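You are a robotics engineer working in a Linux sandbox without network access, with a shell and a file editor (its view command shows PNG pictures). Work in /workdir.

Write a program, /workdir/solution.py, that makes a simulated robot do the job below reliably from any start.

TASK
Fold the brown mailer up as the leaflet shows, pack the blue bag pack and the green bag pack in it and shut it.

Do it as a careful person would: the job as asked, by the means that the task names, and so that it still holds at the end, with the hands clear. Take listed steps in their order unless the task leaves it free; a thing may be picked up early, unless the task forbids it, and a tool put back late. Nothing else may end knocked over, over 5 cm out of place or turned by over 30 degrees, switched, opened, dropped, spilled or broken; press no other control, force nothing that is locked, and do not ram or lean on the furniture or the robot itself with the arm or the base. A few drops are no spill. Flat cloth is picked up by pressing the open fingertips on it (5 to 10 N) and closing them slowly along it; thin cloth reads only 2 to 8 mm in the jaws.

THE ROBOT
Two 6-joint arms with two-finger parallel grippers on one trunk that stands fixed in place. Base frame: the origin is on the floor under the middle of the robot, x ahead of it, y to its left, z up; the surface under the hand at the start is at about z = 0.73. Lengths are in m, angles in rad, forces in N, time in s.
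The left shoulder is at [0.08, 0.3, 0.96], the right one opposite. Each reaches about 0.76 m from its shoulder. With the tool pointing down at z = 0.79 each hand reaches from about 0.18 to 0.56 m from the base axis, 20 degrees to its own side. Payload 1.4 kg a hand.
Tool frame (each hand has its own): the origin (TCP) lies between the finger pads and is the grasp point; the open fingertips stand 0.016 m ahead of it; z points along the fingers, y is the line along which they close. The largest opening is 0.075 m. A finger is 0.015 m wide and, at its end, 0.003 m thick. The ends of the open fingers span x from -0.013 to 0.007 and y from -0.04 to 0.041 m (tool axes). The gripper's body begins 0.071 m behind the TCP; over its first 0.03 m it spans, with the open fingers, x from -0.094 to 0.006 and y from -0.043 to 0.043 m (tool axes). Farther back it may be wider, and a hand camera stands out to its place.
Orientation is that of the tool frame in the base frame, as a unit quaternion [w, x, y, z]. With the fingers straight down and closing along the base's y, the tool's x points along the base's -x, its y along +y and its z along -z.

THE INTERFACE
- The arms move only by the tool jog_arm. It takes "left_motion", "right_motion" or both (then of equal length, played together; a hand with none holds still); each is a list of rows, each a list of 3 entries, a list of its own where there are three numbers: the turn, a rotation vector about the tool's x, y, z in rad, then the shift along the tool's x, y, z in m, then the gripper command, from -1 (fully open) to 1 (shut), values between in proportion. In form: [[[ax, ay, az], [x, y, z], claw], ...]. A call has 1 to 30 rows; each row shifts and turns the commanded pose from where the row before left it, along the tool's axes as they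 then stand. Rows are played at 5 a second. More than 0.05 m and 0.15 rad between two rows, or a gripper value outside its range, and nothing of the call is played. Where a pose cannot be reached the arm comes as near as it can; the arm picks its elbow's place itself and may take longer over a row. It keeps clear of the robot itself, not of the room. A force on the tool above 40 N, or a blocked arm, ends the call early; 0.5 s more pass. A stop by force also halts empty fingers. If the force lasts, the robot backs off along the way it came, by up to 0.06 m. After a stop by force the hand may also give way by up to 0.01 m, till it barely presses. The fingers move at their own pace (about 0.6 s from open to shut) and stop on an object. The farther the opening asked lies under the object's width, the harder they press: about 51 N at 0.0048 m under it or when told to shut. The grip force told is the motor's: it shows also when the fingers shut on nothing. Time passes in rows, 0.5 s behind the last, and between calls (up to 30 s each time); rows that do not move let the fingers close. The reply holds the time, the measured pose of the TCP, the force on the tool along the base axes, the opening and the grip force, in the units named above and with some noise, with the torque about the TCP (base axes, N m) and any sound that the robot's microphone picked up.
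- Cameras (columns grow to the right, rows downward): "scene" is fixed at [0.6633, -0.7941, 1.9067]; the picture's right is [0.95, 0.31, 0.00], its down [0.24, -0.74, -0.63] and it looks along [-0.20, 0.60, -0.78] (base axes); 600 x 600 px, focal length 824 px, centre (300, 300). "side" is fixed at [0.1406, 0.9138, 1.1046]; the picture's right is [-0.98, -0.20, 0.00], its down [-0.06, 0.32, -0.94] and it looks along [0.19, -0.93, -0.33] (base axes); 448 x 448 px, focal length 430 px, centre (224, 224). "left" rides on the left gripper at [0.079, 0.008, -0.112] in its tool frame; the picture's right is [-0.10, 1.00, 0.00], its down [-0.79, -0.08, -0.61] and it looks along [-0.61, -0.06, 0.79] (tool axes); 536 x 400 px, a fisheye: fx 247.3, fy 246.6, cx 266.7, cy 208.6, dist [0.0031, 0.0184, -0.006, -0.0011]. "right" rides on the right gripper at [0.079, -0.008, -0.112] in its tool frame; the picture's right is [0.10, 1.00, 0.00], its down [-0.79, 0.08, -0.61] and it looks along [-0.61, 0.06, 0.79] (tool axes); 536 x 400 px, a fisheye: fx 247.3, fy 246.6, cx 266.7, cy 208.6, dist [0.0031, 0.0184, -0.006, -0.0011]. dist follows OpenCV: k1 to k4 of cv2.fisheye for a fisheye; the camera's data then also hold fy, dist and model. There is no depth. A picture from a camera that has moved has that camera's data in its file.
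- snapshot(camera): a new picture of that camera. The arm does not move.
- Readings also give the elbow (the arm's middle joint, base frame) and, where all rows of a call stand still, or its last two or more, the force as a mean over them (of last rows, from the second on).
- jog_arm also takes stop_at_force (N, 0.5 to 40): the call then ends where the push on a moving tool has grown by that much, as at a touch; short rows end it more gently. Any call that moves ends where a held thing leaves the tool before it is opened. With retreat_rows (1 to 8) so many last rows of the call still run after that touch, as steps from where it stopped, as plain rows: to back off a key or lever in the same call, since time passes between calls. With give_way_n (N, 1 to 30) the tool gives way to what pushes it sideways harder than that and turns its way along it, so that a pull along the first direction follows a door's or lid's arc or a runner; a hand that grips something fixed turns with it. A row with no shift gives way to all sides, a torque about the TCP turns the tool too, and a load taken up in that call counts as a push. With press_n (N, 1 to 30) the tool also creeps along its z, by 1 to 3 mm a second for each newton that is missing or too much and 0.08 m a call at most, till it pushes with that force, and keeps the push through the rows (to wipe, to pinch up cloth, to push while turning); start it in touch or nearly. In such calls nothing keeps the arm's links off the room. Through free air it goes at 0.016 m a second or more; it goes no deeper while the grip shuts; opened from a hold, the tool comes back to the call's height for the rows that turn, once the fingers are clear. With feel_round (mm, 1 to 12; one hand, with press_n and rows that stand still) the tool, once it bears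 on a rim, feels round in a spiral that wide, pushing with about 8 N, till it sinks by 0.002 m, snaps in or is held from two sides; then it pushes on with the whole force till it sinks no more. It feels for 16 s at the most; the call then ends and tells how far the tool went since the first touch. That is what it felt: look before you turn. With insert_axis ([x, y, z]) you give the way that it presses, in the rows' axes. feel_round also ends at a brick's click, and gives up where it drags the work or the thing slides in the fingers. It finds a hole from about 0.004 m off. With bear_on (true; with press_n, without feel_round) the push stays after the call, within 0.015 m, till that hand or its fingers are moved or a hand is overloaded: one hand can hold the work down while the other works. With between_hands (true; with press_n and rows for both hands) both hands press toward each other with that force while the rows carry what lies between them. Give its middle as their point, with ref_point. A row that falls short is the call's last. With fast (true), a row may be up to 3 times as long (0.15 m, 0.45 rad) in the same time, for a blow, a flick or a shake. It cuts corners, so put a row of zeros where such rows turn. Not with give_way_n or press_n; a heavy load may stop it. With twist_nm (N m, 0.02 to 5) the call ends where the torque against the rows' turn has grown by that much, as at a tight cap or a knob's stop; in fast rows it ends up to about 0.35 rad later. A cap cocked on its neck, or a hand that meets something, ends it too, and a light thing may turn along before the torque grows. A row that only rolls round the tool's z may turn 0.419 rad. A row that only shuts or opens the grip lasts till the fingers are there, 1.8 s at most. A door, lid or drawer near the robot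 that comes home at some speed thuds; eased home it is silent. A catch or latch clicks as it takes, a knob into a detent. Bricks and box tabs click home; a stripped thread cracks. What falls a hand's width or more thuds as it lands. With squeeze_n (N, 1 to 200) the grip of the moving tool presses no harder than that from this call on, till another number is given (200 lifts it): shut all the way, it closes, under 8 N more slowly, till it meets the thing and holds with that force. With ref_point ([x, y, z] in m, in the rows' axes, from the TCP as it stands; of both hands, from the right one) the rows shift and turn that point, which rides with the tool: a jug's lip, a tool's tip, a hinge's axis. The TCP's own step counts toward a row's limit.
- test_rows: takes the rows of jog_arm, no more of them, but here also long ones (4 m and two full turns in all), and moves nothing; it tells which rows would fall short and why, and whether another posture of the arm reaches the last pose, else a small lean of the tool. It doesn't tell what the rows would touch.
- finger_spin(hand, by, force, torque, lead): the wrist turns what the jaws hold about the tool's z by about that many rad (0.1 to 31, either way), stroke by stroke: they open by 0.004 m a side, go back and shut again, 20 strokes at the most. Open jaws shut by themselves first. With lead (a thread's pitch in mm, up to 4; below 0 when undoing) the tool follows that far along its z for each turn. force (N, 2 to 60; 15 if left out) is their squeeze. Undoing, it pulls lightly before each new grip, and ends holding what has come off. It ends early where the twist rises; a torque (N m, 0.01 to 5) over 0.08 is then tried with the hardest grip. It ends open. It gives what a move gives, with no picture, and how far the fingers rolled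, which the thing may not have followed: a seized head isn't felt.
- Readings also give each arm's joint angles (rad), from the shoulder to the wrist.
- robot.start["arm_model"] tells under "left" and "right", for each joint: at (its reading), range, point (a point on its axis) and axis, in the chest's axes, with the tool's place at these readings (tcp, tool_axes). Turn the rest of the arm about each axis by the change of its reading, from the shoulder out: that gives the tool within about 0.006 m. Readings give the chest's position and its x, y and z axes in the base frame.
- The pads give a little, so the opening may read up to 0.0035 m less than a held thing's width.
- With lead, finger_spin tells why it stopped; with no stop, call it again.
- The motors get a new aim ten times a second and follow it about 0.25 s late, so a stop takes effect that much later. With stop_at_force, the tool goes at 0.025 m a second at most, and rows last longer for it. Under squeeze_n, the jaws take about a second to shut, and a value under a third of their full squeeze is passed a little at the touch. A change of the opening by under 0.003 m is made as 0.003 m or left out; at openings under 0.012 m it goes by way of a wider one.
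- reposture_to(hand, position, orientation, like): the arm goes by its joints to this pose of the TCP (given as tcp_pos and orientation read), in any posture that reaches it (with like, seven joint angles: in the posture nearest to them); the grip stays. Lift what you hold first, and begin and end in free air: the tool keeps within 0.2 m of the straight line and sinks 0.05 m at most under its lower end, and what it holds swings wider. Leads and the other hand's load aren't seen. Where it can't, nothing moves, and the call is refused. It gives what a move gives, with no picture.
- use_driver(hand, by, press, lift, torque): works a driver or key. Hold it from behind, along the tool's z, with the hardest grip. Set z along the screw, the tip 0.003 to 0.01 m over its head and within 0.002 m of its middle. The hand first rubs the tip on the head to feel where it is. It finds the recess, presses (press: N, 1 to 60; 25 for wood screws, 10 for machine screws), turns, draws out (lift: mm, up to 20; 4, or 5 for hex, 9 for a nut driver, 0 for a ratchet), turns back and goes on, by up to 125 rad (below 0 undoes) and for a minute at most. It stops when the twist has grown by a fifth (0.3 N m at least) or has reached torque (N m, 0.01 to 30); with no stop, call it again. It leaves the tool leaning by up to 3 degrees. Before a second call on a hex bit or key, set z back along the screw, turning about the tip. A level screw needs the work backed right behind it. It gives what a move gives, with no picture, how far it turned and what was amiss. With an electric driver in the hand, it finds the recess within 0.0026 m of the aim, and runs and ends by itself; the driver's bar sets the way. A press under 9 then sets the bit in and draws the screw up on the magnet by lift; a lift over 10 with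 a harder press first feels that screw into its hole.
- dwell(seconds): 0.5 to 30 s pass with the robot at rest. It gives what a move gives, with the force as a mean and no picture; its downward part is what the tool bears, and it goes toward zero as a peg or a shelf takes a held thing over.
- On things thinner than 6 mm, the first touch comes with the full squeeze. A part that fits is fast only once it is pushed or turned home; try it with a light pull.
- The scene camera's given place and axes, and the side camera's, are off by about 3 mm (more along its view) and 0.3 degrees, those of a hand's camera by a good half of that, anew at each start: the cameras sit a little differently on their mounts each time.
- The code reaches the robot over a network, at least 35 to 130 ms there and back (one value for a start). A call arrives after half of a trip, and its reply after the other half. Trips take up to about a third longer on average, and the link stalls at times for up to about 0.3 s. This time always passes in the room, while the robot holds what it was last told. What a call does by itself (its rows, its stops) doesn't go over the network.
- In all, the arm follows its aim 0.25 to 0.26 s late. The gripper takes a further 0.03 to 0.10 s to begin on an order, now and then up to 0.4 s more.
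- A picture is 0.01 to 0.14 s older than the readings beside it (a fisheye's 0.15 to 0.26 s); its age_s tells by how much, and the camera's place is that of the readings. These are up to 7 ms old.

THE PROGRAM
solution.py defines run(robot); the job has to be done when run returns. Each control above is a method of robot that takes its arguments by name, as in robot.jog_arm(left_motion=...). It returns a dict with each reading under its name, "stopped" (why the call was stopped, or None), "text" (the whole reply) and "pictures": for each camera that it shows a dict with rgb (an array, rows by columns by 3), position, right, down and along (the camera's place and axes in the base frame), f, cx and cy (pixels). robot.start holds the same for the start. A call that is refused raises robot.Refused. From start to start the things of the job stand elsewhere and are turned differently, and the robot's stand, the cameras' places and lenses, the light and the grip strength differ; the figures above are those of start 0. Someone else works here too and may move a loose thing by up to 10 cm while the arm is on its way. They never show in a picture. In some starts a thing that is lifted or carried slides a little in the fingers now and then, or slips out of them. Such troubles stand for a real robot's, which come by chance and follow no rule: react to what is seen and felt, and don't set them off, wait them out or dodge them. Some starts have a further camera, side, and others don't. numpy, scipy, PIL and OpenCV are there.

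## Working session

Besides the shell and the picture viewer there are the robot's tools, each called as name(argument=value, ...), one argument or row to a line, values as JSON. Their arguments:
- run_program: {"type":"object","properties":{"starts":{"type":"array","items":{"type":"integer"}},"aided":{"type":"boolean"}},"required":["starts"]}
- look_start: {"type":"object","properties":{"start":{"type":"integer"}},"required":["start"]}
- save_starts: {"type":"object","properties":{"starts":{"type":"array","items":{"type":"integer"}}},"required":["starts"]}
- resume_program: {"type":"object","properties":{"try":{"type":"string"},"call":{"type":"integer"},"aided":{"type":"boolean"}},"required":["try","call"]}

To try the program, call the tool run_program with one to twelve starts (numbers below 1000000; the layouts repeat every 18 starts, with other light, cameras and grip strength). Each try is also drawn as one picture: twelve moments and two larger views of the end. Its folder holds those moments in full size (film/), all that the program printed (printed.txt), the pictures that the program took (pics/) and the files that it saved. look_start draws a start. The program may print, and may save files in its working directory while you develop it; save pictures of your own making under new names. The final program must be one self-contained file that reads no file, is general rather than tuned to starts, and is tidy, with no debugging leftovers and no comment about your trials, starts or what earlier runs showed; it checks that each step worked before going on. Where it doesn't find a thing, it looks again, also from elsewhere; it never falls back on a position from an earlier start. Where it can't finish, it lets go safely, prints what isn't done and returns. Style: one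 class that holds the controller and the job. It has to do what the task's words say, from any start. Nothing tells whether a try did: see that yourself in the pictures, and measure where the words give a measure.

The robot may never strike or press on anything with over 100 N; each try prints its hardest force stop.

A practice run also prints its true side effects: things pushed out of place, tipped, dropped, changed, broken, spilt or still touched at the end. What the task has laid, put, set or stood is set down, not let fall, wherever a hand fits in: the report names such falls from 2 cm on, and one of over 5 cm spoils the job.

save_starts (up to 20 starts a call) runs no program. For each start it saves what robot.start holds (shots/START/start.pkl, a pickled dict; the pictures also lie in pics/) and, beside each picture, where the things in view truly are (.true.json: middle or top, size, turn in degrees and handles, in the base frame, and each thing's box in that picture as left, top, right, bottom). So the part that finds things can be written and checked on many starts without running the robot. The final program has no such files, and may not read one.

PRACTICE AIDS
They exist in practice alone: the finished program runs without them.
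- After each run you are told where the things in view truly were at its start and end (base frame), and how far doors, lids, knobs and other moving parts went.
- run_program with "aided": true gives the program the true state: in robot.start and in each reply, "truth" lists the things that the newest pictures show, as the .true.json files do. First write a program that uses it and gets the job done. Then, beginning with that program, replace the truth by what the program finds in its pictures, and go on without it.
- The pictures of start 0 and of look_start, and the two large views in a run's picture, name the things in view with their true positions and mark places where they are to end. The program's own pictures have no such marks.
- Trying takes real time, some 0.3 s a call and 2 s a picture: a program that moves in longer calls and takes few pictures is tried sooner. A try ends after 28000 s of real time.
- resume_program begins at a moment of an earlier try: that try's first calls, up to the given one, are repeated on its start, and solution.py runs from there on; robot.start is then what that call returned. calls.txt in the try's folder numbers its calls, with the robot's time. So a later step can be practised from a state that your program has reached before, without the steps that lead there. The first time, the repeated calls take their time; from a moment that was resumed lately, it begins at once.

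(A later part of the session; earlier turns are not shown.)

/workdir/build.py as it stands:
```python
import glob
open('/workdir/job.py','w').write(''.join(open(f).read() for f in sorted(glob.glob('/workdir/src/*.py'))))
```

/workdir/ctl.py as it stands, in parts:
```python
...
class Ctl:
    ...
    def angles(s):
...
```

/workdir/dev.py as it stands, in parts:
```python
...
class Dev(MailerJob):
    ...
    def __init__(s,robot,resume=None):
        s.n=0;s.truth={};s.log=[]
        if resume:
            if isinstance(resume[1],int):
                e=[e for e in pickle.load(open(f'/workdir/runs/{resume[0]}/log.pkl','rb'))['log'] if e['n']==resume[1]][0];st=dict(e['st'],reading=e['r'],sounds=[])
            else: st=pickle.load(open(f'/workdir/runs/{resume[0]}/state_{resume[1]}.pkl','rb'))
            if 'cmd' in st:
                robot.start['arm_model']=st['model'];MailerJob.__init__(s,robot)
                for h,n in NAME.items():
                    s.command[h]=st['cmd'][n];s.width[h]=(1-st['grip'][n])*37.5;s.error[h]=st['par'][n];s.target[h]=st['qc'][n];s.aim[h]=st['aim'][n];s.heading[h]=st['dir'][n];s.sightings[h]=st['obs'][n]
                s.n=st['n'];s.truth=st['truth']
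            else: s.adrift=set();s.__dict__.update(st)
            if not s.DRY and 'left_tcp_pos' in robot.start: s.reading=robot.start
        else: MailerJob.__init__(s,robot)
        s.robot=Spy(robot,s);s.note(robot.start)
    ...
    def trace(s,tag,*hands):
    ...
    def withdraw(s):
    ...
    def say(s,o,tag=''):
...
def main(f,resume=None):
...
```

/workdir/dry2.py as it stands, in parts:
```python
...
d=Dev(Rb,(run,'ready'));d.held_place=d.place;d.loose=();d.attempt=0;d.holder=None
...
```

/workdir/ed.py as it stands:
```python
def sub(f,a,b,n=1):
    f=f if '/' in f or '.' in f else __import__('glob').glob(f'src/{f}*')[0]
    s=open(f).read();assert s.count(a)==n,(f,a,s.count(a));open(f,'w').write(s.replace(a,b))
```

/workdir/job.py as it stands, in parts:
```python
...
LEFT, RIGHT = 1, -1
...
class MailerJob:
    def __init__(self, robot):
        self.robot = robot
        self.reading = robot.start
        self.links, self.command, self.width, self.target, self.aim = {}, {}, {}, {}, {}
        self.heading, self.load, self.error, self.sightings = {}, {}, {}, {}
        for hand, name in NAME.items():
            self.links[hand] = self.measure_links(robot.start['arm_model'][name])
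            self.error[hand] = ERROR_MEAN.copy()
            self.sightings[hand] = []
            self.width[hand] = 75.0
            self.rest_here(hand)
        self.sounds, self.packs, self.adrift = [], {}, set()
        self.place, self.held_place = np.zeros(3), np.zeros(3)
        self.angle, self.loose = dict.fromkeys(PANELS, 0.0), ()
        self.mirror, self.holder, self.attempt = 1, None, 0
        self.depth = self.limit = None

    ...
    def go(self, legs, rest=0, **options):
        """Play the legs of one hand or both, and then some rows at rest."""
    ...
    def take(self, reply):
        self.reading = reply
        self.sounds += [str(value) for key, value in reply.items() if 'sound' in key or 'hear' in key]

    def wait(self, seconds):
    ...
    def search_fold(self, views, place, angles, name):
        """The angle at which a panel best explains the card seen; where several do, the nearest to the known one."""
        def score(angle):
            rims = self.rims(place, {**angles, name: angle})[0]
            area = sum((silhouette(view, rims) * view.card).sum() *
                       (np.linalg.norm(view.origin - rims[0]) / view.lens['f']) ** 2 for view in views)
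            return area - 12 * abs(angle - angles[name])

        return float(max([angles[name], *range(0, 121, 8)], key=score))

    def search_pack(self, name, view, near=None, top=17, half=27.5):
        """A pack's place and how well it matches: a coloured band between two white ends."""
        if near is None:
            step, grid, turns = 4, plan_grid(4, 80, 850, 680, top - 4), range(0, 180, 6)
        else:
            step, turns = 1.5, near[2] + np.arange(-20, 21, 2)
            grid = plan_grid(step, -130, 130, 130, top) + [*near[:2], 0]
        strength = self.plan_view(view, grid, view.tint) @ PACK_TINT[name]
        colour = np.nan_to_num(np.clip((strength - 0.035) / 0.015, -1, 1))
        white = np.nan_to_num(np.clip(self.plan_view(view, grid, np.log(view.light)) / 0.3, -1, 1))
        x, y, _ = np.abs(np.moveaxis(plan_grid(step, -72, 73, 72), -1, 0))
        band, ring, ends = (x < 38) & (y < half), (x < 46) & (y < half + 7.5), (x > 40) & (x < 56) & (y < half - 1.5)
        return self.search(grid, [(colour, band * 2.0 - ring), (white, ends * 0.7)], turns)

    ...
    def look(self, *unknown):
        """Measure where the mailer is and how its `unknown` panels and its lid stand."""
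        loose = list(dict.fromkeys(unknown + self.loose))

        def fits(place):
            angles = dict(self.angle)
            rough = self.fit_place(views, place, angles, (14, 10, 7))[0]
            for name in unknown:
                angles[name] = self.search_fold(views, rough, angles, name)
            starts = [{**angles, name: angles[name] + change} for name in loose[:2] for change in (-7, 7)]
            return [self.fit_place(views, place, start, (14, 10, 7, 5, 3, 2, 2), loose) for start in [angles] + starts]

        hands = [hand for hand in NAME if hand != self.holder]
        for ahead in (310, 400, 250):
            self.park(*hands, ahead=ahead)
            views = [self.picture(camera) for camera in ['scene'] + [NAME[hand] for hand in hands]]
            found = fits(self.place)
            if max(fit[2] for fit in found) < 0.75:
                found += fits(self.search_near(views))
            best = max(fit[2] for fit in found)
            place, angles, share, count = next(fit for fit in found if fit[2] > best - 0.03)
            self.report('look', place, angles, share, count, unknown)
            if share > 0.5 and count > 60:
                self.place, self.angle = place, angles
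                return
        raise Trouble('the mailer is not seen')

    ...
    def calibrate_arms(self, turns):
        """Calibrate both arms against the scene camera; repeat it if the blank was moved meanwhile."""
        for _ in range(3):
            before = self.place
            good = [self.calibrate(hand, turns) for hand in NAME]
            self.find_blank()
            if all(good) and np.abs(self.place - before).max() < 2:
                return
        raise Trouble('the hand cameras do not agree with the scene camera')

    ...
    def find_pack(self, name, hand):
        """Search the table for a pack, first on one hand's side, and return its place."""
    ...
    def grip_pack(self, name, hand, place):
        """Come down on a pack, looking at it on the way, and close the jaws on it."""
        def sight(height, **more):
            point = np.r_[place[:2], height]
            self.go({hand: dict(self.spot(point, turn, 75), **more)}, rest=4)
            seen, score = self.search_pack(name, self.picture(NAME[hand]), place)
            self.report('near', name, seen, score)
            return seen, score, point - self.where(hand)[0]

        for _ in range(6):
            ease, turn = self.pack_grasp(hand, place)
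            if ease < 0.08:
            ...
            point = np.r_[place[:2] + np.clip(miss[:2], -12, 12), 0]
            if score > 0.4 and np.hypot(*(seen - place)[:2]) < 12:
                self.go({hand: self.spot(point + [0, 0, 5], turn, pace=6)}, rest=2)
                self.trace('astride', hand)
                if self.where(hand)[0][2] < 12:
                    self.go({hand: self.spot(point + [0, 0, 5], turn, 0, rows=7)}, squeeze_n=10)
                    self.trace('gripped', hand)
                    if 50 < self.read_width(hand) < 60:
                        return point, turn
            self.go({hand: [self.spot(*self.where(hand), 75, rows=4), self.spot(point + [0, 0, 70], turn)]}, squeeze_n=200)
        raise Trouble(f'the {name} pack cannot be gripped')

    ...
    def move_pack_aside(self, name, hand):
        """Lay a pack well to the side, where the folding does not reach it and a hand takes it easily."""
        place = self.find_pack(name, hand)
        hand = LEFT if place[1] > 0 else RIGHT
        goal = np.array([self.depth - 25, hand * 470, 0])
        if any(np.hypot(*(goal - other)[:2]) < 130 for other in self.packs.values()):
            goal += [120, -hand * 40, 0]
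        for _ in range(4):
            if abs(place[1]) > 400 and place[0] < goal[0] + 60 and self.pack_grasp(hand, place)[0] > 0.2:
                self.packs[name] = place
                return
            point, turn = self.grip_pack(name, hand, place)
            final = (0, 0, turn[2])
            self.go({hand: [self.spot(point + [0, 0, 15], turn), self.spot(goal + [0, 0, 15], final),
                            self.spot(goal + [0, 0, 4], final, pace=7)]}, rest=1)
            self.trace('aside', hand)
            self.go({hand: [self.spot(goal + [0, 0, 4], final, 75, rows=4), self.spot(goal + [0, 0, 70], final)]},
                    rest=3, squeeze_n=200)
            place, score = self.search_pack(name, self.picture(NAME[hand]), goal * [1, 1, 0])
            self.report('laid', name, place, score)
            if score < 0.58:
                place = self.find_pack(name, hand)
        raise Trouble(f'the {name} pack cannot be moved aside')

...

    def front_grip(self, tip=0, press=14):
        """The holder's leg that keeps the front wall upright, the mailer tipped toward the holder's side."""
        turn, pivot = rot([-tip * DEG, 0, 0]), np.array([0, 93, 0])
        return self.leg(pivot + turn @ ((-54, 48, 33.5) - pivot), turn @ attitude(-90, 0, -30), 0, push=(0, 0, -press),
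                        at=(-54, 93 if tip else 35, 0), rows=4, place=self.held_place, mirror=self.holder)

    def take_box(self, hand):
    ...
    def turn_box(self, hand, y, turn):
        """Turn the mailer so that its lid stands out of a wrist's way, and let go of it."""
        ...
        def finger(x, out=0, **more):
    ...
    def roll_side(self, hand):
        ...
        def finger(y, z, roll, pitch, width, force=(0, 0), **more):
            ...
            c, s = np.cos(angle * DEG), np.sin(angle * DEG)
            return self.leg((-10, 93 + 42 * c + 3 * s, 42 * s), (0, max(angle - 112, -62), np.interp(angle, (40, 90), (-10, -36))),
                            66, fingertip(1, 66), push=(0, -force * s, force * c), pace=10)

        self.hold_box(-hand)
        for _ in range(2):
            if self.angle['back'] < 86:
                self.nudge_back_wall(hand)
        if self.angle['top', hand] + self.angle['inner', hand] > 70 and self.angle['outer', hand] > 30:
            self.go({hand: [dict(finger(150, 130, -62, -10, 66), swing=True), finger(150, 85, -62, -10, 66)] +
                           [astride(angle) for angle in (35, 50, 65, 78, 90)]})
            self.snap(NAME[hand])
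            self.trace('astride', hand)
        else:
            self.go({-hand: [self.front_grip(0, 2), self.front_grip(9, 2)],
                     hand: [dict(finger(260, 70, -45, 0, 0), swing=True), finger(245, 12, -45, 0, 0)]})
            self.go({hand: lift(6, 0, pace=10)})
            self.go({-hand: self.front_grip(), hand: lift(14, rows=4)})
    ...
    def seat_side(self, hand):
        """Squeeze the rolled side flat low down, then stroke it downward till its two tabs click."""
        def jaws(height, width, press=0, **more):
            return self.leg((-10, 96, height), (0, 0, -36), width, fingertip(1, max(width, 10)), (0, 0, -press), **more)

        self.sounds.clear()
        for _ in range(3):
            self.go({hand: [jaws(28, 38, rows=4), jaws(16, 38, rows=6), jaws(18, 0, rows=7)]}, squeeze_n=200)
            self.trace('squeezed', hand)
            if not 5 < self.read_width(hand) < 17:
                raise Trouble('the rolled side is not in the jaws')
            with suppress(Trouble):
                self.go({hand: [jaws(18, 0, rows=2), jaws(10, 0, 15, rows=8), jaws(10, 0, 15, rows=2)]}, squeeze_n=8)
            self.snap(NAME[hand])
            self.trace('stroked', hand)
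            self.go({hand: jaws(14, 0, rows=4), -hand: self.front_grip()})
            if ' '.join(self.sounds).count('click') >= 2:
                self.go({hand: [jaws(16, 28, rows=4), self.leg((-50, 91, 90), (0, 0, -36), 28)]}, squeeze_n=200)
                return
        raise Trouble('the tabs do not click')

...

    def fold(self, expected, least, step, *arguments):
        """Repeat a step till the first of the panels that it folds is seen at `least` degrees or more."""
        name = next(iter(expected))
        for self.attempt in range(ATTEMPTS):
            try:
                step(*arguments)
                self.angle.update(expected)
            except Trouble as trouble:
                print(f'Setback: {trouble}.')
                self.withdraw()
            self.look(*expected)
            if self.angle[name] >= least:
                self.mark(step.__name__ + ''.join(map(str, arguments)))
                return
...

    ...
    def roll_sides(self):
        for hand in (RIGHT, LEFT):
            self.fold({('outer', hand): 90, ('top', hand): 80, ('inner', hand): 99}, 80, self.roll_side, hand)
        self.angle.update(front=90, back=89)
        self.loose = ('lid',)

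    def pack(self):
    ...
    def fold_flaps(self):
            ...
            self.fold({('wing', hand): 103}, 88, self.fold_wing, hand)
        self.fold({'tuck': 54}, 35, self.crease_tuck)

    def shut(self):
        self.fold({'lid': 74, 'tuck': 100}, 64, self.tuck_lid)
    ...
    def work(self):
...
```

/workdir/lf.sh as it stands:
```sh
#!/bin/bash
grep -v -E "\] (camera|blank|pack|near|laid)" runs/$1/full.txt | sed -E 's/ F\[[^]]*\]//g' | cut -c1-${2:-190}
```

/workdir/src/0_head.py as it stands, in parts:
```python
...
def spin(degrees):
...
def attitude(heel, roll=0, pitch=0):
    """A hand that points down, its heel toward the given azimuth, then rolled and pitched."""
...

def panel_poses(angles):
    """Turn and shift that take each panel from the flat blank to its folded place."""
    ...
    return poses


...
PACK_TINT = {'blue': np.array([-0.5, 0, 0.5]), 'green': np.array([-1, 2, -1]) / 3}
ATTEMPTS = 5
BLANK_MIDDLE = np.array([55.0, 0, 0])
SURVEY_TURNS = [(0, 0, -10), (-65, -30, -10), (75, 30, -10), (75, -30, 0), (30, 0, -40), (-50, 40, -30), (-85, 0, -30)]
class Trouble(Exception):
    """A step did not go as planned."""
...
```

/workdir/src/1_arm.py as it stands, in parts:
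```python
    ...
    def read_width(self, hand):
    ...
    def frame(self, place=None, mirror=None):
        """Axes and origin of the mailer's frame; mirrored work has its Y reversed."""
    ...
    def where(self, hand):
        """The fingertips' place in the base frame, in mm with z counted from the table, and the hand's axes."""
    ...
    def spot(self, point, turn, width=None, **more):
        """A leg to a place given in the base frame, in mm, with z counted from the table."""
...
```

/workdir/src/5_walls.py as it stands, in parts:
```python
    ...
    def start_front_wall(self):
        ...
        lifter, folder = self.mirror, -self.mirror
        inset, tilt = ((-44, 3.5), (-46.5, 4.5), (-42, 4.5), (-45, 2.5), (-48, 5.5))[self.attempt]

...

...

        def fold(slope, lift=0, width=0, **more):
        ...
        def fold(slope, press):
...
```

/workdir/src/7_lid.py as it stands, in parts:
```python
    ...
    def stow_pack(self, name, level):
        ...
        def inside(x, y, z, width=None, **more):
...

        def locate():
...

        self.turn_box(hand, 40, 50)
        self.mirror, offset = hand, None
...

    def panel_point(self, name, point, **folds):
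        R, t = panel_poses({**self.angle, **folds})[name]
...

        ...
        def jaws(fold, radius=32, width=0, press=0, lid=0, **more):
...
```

```bash
cd /workdir; python3 - <<'E'
from ed import sub
# front wall slope while holding
sub('6','''    def front_grip(self, tip=0, press=14):
        """The holder's leg that keeps the front wall upright, the mailer tipped toward the holder's side."""
        turn, pivot = rot([-tip * DEG, 0, 0]), np.array([0, 93, 0])
        return self.leg(pivot + turn @ ((-54, 48, 33.5) - pivot), turn @ attitude(-90, 0, -30), 0, push=(0, 0, -press),
                        at=(-54, 93 if tip else 35, 0), rows=4, place=self.held_place, mirror=self.holder)
''','''    def front_grip(self, tip=0, press=14, lean=2):
        """The holder's leg, with the mailer tipped toward the holder's side.

        The front wall leans out a little, so that the side wall's top comes down beside it."""
        turn, pivot = rot([-tip * DEG, 0, 0]), np.array([0, 93, 0])
        point = pivot + turn @ ((-54 - 32 * np.sin(lean * DEG), 48, 33.5) - pivot)
        return self.leg(point, turn @ attitude(-90, lean, -30), 0, push=(0, 0, -press),
                        at=(-54, 93 if tip else 35, 0), rows=4, place=self.held_place, mirror=self.holder)
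''')
sub('6','''        for _ in range(3):
            self.go({hand: [jaws(28, 38, rows=4), jaws(16, 38, rows=6), jaws(18, 0, rows=7)]}, squeeze_n=200)
''','''        for lean in (2.5, 4.5, 0.5, 6.5, -1):
            self.go({hand: [jaws(28, 38, rows=4), jaws(16, 38, rows=6), jaws(18, 0, rows=7)], -hand: self.front_grip(lean=lean)},
                    squeeze_n=200)
''')
sub('6','''jaws(10, 0, 15, rows=8), jaws(10, 0, 15, rows=2)]}, squeeze_n=8)''','''jaws(10, 0, 15.5, rows=8), jaws(10, 0, 15.5, rows=2)]}, squeeze_n=8)''')
sub('6','''            self.go({hand: jaws(14, 0, rows=4), -hand: self.front_grip()})
            if ' '.join(self.sounds).count('click') >= 2:
''','''            self.go({hand: jaws(14, 0, rows=4), -hand: self.front_grip(lean=lean)})
            if ' '.join(self.sounds).count('click') >= 2:
                self.angle.update(side_folds(hand, SEATED))
''')
sub('0','''def panel_poses(angles):''','''def side_folds(side, state):
    return {(part, side): angle for part, angle in zip(('outer', 'top', 'inner'), state)}


def panel_poses(angles):''')
sub('0','''ATTEMPTS = 5
''','''SEATED = (90, 80, 99)
SIDE_STATES = [SEATED, (0, 0, 0), (15, 2, 2), (30, 5, 5), (50, 10, 8), (51, 35, 30), (51, 43, 55), (52, 45, 70)]
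ATTEMPTS = 5
''')
sub('2','''        """The angle at which a panel best explains the card seen; where several do, the nearest to the known one."""
        def score(angle):
            rims = self.rims(place, {**angles, name: angle})[0]
''','''        """The folds at which a panel best explains the card seen; where several do, the nearest to the known ones."""
        def score(folds):
            rims = self.rims(place, {**angles, **folds})[0]
''')
sub('2','''            return area - 12 * abs(angle - angles[name])

        return float(max([angles[name], *range(0, 121, 8)], key=score))
''','''            return area - 12 * abs(folds[name] - angles[name])

        if name[0] == 'outer':
            return max((side_folds(name[1], state) for state in SIDE_STATES), key=score)
        return max(({name: angle} for angle in (angles[name], *range(0, 121, 8))), key=score)
''')
sub('2','''angles[name] = self.search_fold(views, rough, angles, name)''','''angles.update(self.search_fold(views, rough, angles, name))''')
sub('2','''if share > 0.5 and count > 60:
                self.place, self.angle''','''if share > 0.42 and count > 60:
                self.place, self.angle''')
sub('2','''        colour = np.nan_to_num(np.clip((strength - 0.035) / 0.015, -1, 1))
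''','''        least = max(0.035, 0.55 * np.percentile(np.nan_to_num(strength), 98))
        colour = np.nan_to_num(np.clip((strength - least) / 0.015, -1, 1))
''')
sub('9','''            self.fold({('outer', hand): 90, ('top', hand): 80, ('inner', hand): 99}, 80, self.roll_side, hand)
''','''            self.fold({('outer', hand): 90}, 72, self.roll_side, hand)
            self.angle.update(side_folds(hand, SEATED))
''')
sub('9','''        self.fold({'tuck': 54}, 35, self.crease_tuck)
''','''        self.fold({'tuck': 54}, 35, self.crease_tuck)
        self.angle['tuck'] = np.clip(self.angle['tuck'], 52, 56)
''')
sub('5','''((-44, 3.5), (-46.5, 4.5), (-42, 4.5), (-45, 2.5), (-48, 5.5))''','''((-44, 3.5), (-44, 3.5), (-45.5, 3), (-42.5, 3), (-44, 2))''')
# packs
sub('3','''        """Come down on a pack, looking at it on the way, and close the jaws on it."""''','''        """Come down on a pack, looking at it on the way, and close the jaws on it.

        Returns the grip's place and attitude, and how far toward the hand's heel the pack's middle lies."""''')
sub('3','''                        return point, turn
''','''                        return point, turn, (seen - self.where(hand)[0])[:2] @ spin(turn[0])[:2, 0]
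''')
sub('3','''point, turn = self.grip_pack(name, hand, place)''','''point, turn, _ = self.grip_pack(name, hand, place)''')
s=open('src/7_lid.py').read()
a=s.index('        self.turn_box(hand, 40, 50)');b=s.index('    def panel_point')
s=s[:a]+'''        def lay(y):
            self.go({hand: [inside(-4, y, top + 5, pace=10), inside(-4, y, top - 11, pace=8)]}, rest=2)
            self.go({hand: [inside(-4, y, top - 11, 61, rows=4), inside(-4, y, 50, pace=8)]}, squeeze_n=200)

        self.turn_box(hand, 40, 50)
        self.mirror, offset = hand, None
        if self.attempt:
            self.go({hand: dict(inside(-40, 200, 130), swing=True)})
            offset = locate()
            self.go({hand: inside(-40, 200, 130)})
        if offset is None:
            point, turn, middle = self.grip_pack(name, hand, self.find_pack(name, hand) if self.attempt else self.packs[name])
            self.go({hand: [self.spot(point + [0, 0, 20], turn), inside(150, 230, 40), inside(-8, 210, 80), inside(-8, middle, 80)]})
            self.trace('above', hand)
            if self.read_width(hand) < 45:
                raise Trouble(f'the {name} pack has slipped from the jaws')
            lay(middle)
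        for _ in range(4):
            offset = locate()
            if offset is None:
                break
            if abs(offset[1]) < 8:
                self.go({hand: inside(-40, 200, 130)})
                self.look()
                return
            x, y = np.clip(offset[0], -12, 8), offset[1]
            self.go({hand: [inside(x, y, 55, 65), inside(x, y, top - 11, pace=7)]}, rest=1)
            self.go({hand: inside(x, y, top - 11, 0, rows=7)}, squeeze_n=10)
            self.trace('again', hand)
            self.go({hand: inside(x, y, top + 5, pace=8)})
            lay(y - self.frame()[0][:, 1] @ (self.where(hand)[0] - [*self.place[:2], 0]))
        raise Trouble(f'the {name} pack is not seen in the middle of the mailer')

'''+s[b:]
open('src/7_lid.py','w').write(s)
E
grep -n "lay(y - " src/7_lid.py
```

```text
49:            lay(y - self.frame()[0][:, 1] @ (self.where(hand)[0] - [*self.place[:2], 0]))
```

```bash
cd /workdir; python3 - <<'E'
from ed import sub
sub('7','''            self.go({hand: inside(x, y, top + 5, pace=8)})
            lay(y - self.frame()[0][:, 1] @ (self.where(hand)[0] - [*self.place[:2], 0]))
''','''            self.go({hand: inside(x, y, top + 5, pace=8)})
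            lay(0)
''')
E
python3 build.py; cat > solution.py <<'E'
import sys; sys.path.insert(0,'/workdir')
from dev import *
def f(d):
    d.QUIET=True
    d.withdraw();d.look(('outer',RIGHT))
    d.roll_sides()
    g=d.grip_pack
    def gp(name,*a):
        p,t,m=g(name,*a);d.say(f'middle {m:.1f}');return p,t,m+(15 if name=='blue' else -14)
    d.grip_pack=gp
    d.pack();d.fold_flaps();d.shut()
run=main(f,('057_start9',224))
E
```

```text
(no output)
```

resume_program(
  try="057_start9",
  call=224,
  aided=true,
)

```text
start 9: the program crashed; ended at 904 s after 111 calls; force stops 0; side effects: none; picture: runs/060_start9/film.png
truly, at the start (base frame, m): brown mailer middle [0.533, -0.047, 0.731], turned 47.0 degrees; blue bag pack middle [0.489, 0.256, 0.738], turned -22.0 degrees; brown mailer inside top [0.53, -0.045, 0.733], turned 47.0 degrees; green bag pack middle [0.354, -0.359, 0.738], turned 30.0 degrees; brown mailer tuck flap middle [0.354, 0.117, 0.731], turned to -0.0 degrees (shut 90.0, open 0.0); brown mailer left inner wall middle [0.406, -0.186, 0.731], turned to 0.0 degrees (shut 90.0, open 0.0); brown mailer lid middle [0.411, 0.065, 0.731], turned to -0.0 degrees (shut 90.0, open 0.0); brown mailer left wall top middle [0.427, -0.162, 0.731], turned to 0.0 degrees (shut 90.0, open 0.0); brown mailer left lid wing middle [0.341, -0.011, 0.731], turned to 0.0 degrees (shut 90.0, open 0.0); brown mailer left outer wall middle [0.45, -0.138, 0.731], turned to -0.0 degrees (shut 90.0, open 0.0); brown mailer left back ear middle [0.396, -0.076, 0.731], turned to 0.0 degrees (shut 90.0, open 0.0); brown mailer right lid wing middle [0.481, 0.141, 0.731], turned to 0.0 degrees (shut 90.0, open 0.0); brown mailer left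 front ear middle [0.516, -0.187, 0.731], turned to -0.0 degrees (shut 90.0, open 0.0); brown mailer back wall middle [0.471, 0.009, 0.731], turned to -0.0 degrees (shut 90.0, open 0.0); brown mailer right back ear middle [0.549, 0.092, 0.731], turned to 0.0 degrees (shut 90.0, open 0.0); brown mailer front wall middle [0.594, -0.104, 0.731], turned to 0.0 degrees (shut 90.0, open 0.0)
truly, at the end (base frame, m): brown mailer middle [0.447, 0.043, 0.731], turned -39.0 degrees; blue bag pack middle [0.444, 0.042, 0.741], turned -39.0 degrees; brown mailer inside top [0.449, 0.046, 0.733], turned -39.0 degrees; green bag pack middle [0.405, -0.456, 0.738], turned 0.0 degrees; brown mailer left lid wing middle [0.401, 0.152, 0.843], turned to -1.3 degrees (shut 90.0, open 0.0); brown mailer left back ear middle [0.395, 0.123, 0.76], turned to 89.5 degrees (shut 90.0, open 0.0); brown mailer left wall top middle [0.376, 0.099, 0.791], turned to 81.3 degrees (shut 90.0, open 0.0); brown mailer left outer wall middle [0.374, 0.101, 0.761], turned to 89.6 degrees (shut 90.0, open 0.0); brown mailer left inner wall middle [0.379, 0.097, 0.763], turned to 97.9 degrees (shut 90.0, open 0.0); brown mailer tuck flap middle [0.484, 0.089, 0.921], turned to 0.1 degrees (shut 90.0, open 0.0); brown mailer lid middle [0.482, 0.087, 0.843], turned to -1.2 degrees (shut 90.0, open 0.0); brown mailer back wall middle [0.481, 0.086, 0.761], turned to 89.2 degrees (shut 90.0, open 0.0); brown mailer front wall middle [0.413, 0.001, 0.761], turned to 89.4 degrees (shut 90.0, open 0.0); brown mailer right wall top middle [0.517, -0.013, 0.791], turned to 79.7 degrees (shut 90.0, open 0.0)
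truly, parts that move: brown mailer tuck flap turns from 90 (shut) to 0 (open) degrees: -0 at the start, -0 to 0.1 on the way, 0.1 at the end; brown mailer left inner wall turns from 90 (shut) to 0 (open) degrees: 0 at the start, 0 to 107.1 on the way, 97.9 at the end; brown mailer lid turns from 90 (shut) to 0 (open) degrees: -0 at the start, -1.2 to -0 on the way, -1.2 at the end; brown mailer left wall top turns from 90 (shut) to 0 (open) degrees: 0 at the start, 0 to 95.5 on the way, 81.3 at the end; brown mailer left lid wing turns from 90 (shut) to 0 (open) degrees: 0 at the start, -1.3 to 0 on the way, -1.3 at the end; brown mailer left outer wall turns from 90 (shut) to 0 (open) degrees: -0 at the start, -0 to 90.4 on the way, 89.6 at the end; brown mailer left back ear turns from 90 (shut) to 0 (open) degrees: 0 at the start, 0 to 90 on the way, 89.5 at the end; brown mailer right lid wing turns from 90 (shut) to 0 (open) degrees: 0 at the start, 0 to 1.2 on the way, 0.2 at the end
Traceback (most recent call last):
  File "/workdir/dev.py", line 92, in run
    try: f(d)
         ~^^^
  File "solution.py", line 11, in f
    d.pack();d.fold_flaps();d.shut()
    ~~~~~~^^
  File "/workdir/job.py", line 1441, in pack
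    self.mark('blue')
    ~~~~~~~~~^^^^^^^^
  File "/workdir/dev.py", line 82, in mark
    pickle.dump(st,open(f'state_{name}.pkl','wb'));s.say(f"MARK {name} {s.n} t={s.reading.get('time_s')}",'mark')
    ~~~~~~~~~~~^^^^^^^^^^^^^^^^^^^^^^^^^^^^^^^^^^^
AttributeError: Can't get local object 'f.<locals>.gp'

During handling of the above exception, another exception occurred:

Traceback (most recent call last):
  File "/workdir/dev.py", line 94, in run
    finally: d.save()
             ~~~~~~^^
  File "/workdir/dev.py", line 83, in save
    def save(s): pickle.dump(dict(log=s.log,links=s.links,truth=s.truth),open('log.pkl','wb'))
                 ~~~~~~~~~~~^^^^^^^^^^^^^^^^^^^^^^^^^^^^^^^^^^^^^^^^^^^^^^^^^^^^^^^^^^^^^^^^^^
AttributeError: Can't get local object 'f.<locals>.gp'
```

```bash
cd /workdir; ./lf.sh 060_start9 200 | sed -E 's/ [LR](be|fe)=(8[5-9]|9[0-4])\??//g; s/ z-?0 t0//'
```

```text
[224] WITHDRAW None
[240] look [426.4  -4.1   1.6] 0.82 513 err [-1.6 -5.1 -0.4] t0 back=86(86) Ro=89(90)
[243] grip front wall l[-53.3  46.7  37.8] w2.5 | [430   0   3] back=85 front=90 Ri=106 Ro=90 Rt=72
[248] look [429.2  -5.1   0.5] 0.97 295 err [-1.8 -4.1 -0.5] t0 back=85(85)
[250] nudged r[63.2 71.9 38.7] w0.0 | [430  -1   0] z4 t4 back=88 front=91 Ri=106 Ro=90 Rt=73
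[254] look [428.2  -6.   -0.1] 0.94 314 err [-1.8 -5.  -0.1] t0 back=88(88)
[257] astride r[-11.1  63.3  60.3] w65.7 | [430  -1   0] back=88 front=87 Ri=106 Ro=90 Rt=73
[259] over r[-16.6  93.1  16.8] w16.9 | [430   0   0] back=88 front=87 Ri=104 Ro=90 Rt=76
[260] squeezed r[-12.7  88.   14. ] w8.5 | [430   1   0] back=88 front=86 Ri=106 Ro=90 Rt=75
SOUND 261 click, click
[262] stroked r[-12.4  90.8   4.9] w9.7 | [430   1   0] back=88 front=86 Ri=100 Ro=90 Rt=80
[267] look [425.8  -3.1  -0.9] 0.77 306 err [-2.2 -3.1 -0.9] t2 back=90(88) Ro=88(90)
MARK roll_side-1 267 t=772.7
[273] look [427.7  -6.   -0.1] 0.84 559 err [-1.3 -7.  -0.1] t0 back=88(88)
[276] grip front wall r[-59.4  45.6  33.8] w2.5 | [425   3   0] back=88 front=90 Ri=100 Ro=90 Rt=80
[281] look [427.6   4.9   0.2] 0.81 332 err [-1.4 -5.1  0.2] t3 back=91(88)
[284] under l[-13.2 190.7  22. ] w0.0 | [426   4   0] back=88 front=90 Li=7 Lo=14 Lt=8 Ri=100 Ro=90 Rt=80
[285] up l[-8.5 87.9 98.1] w30.7 | [426   4   0] back=88 front=90 Li=13 Lo=90 Lt=17 Ri=100 Ro=90 Rt=80
[288] over l[-6.7 80.2 31.7] w19.5 | [426   5   0] back=88 front=90 Li=66 Lo=89 Lt=95 Ri=100 Ro=90 Rt=80
[289] squeezed l[-6.  83.4 21.6] w8.5 | [426   4   0] back=88 front=88 Li=107 Lo=90 Lt=73 Ri=100 Ro=90 Rt=80
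SOUND 290 click, click
[291] stroked l[-14.8  82.4   4.2] w9.7 | [426   4   0] back=89 front=89 Li=99 Lo=90 Lt=82 Ri=100 Ro=90 Rt=80
[296] look [421.1  -0.4   0.9] 0.92 274 err [-1.9 -6.4 -0.1] t2 back=91(89) Lo=92(90)
MARK roll_side1 296 t=826.3
[302] look [422.   -0.1   0.3] 0.86 479 err [-1.  -6.1 -0.7] t0 lid=1(-0)
[305] grip front wall l[-54.6  49.5  34.9] w2.4 | [424   2   2] back=89 front=91 Li=98 Lo=90 Lt=81 Ri=100 Ro=90 Rt=80
[312] look [446.2  38.7  50.1] 0.85 449 err [-1.8 -5.3 -0.9] t0 lid=0(-0)
[317] astride l[302.3 305.8   4.5] w75.0 | [448  44  51] back=90 front=90 Li=98 Lo=90 Lt=81 Ri=100? Ro=90? Rt=80
[318] gripped l[306.5 304.3   5.5] w53.8 | [448  44  51] back=90 front=90 Li=98 Lo=90 Lt=81 Ri=100? Ro=90? Rt=80
middle -8.0
[319] above l[-8.2  6.5 79.5] w53.8 | [448  44  51] back=90 front=90 Li=98 Lo=90 Lt=81 Ri=100 Ro=90 Rt=80
[323] inside blue [428.7  43.7 140.1] 0.85 err [-2.3 -7.3 -1.9]
[325] again l[-6.  21.1  7.6] w54.3 | [447  43  51] back=89 front=89 Li=98 Lo=90 Lt=81 Ri=100 Ro=90 Rt=80
[330] inside blue [440.7  36.2 140.1] 0.84 err [-3.3 -5.8 -0.9]
[335] look [444.9  37.6  50.5] 0.84 447 err [-2.1 -5.4 -0.5] t0 lid=-1(-1)
```

```bash
cd /workdir; python3 - <<'E'
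from ed import sub
sub('6','''    def front_grip(self, tip=0, press=14, lean=2):
        """The holder's leg, with the mailer tipped toward the holder's side.

        The front wall leans out a little, so that the side wall's top comes down beside it."""
''','''    def front_grip(self, tip=0, press=14, lean=0):
        """The holder's leg, with the mailer tipped toward the holder's side or the front wall leaning out."""
''')
sub('6','''        if self.angle['top', hand] + self.angle['inner', hand] > 70 and self.angle['outer', hand] > 30:
''','''        if self.angle['outer', hand] > 72:
            self.go({hand: [dict(finger(150, 130, 0, -36, 38), swing=True), finger(72, 90, 0, -36, 38)]})
            return self.seat_side(hand)
        if self.angle['top', hand] + self.angle['inner', hand] > 60 and self.angle['outer', hand] > 30:
''')
sub('6','''        """Squeeze the rolled side flat low down, then stroke it downward till its two tabs click."""
''','''        """Squeeze the rolled side flat low down, then stroke it downward till its two tabs click.

        The front wall has to lean out a little, or the side's top comes to rest on it."""
''')
sub('6','''        self.sounds.clear()
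''','')
sub('6','''            self.go({hand: jaws(14, 0, rows=4), -hand: self.front_grip(lean=lean)})
            if ' '.join(self.sounds).count('click') >= 2:
''','''            self.go({hand: jaws(14, 0, rows=4), -hand: self.front_grip()})
            if self.clicks >= 2:
''')
sub('0','''self.sounds, self.packs, self.adrift = [], {}, set()''','''self.clicks, self.packs, self.adrift = 0, {}, set()''')
sub('1','''        self.sounds += [str(value) for key, value in reply.items() if 'sound' in key or 'hear' in key]
''','''        self.clicks += str(reply.get('heard')).count('click')
''')
sub('9','''    def fold(self, expected, least, step, *arguments):
        """Repeat a step till the first of the panels that it folds is seen at `least` degrees or more."""
        name = next(iter(expected))
''','''    def fold(self, expected, least, step, *arguments, clicks=0):
        """Repeat a step till the first panel that it folds is seen at `least` degrees or more, and its tabs are heard."""
        name, self.clicks = next(iter(expected)), 0
''')
sub('9','''if self.angle[name] >= least:''','''if self.angle[name] >= least and self.clicks >= clicks:''')
sub('9','''72, self.roll_side, hand)''','''72, self.roll_side, hand, clicks=2)''')
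sub('dev.py','''else: s.adrift=set();s.__dict__.update(st)''','''else: s.adrift=set();s.clicks=0;s.__dict__.update(st)''')
E
python3 build.py; grep -n "sounds" job.py; cat > solution.py <<'E'
import sys; sys.path.insert(0,'/workdir')
from dev import *
def f(d):
    d.QUIET=True
    d.work()
run=main(f)
E
cp -r src old/src_ctx10a; cat dry2.py | head -30
```

```text
"""dry run of the whole chain from a 'ready' state"""
from dry import *
run=sys.argv[1]
d=Dev(Rb,(run,'ready'));d.held_place=d.place;d.loose=();d.attempt=0;d.holder=None
def look(*a):
    hands=[h for h in NAME if h!=d.holder];d.go({h:d.aside(h) for h in hands},rest=3)
d.look=look;d.align_blank=lambda:None;d.check_grip=lambda *a:None
d.read_width=lambda h:10 if d.angle['outer',1]<80 and d.angle['back']>80 else 60;d.picture=lambda c:None
d.search_pack=lambda n,v,near,top=17:(near,1.);d.report=lambda *a:None
def g(n,h,p): d.go({h:d.free((*p[:2],5),(0,0,-20),0)});return np.r_[p[:2],0],(0,0,-20)
d.grip_pack=g
def mark(n):
    print('---',n,d.n,d.place)
    d.watch={'stand_back_wall':['l','tf','llW','rlW'],'green':['tf'],'fold_wing-1':['tf','l','llW','rlW'],'crease_tuck':None}.get(n,getattr(d,'watch',None))
d.mark=mark
s0=Dev.slide
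def slide(s,*a,**k):
    w,s.watch=getattr(s,'watch',None),None;s0(s,*a,**k);s.watch=w
Dev.slide=slide
for f in(d.raise_walls,d.fold_ears,d.roll_sides,d.pack,d.fold_flaps,d.shut): f()
```

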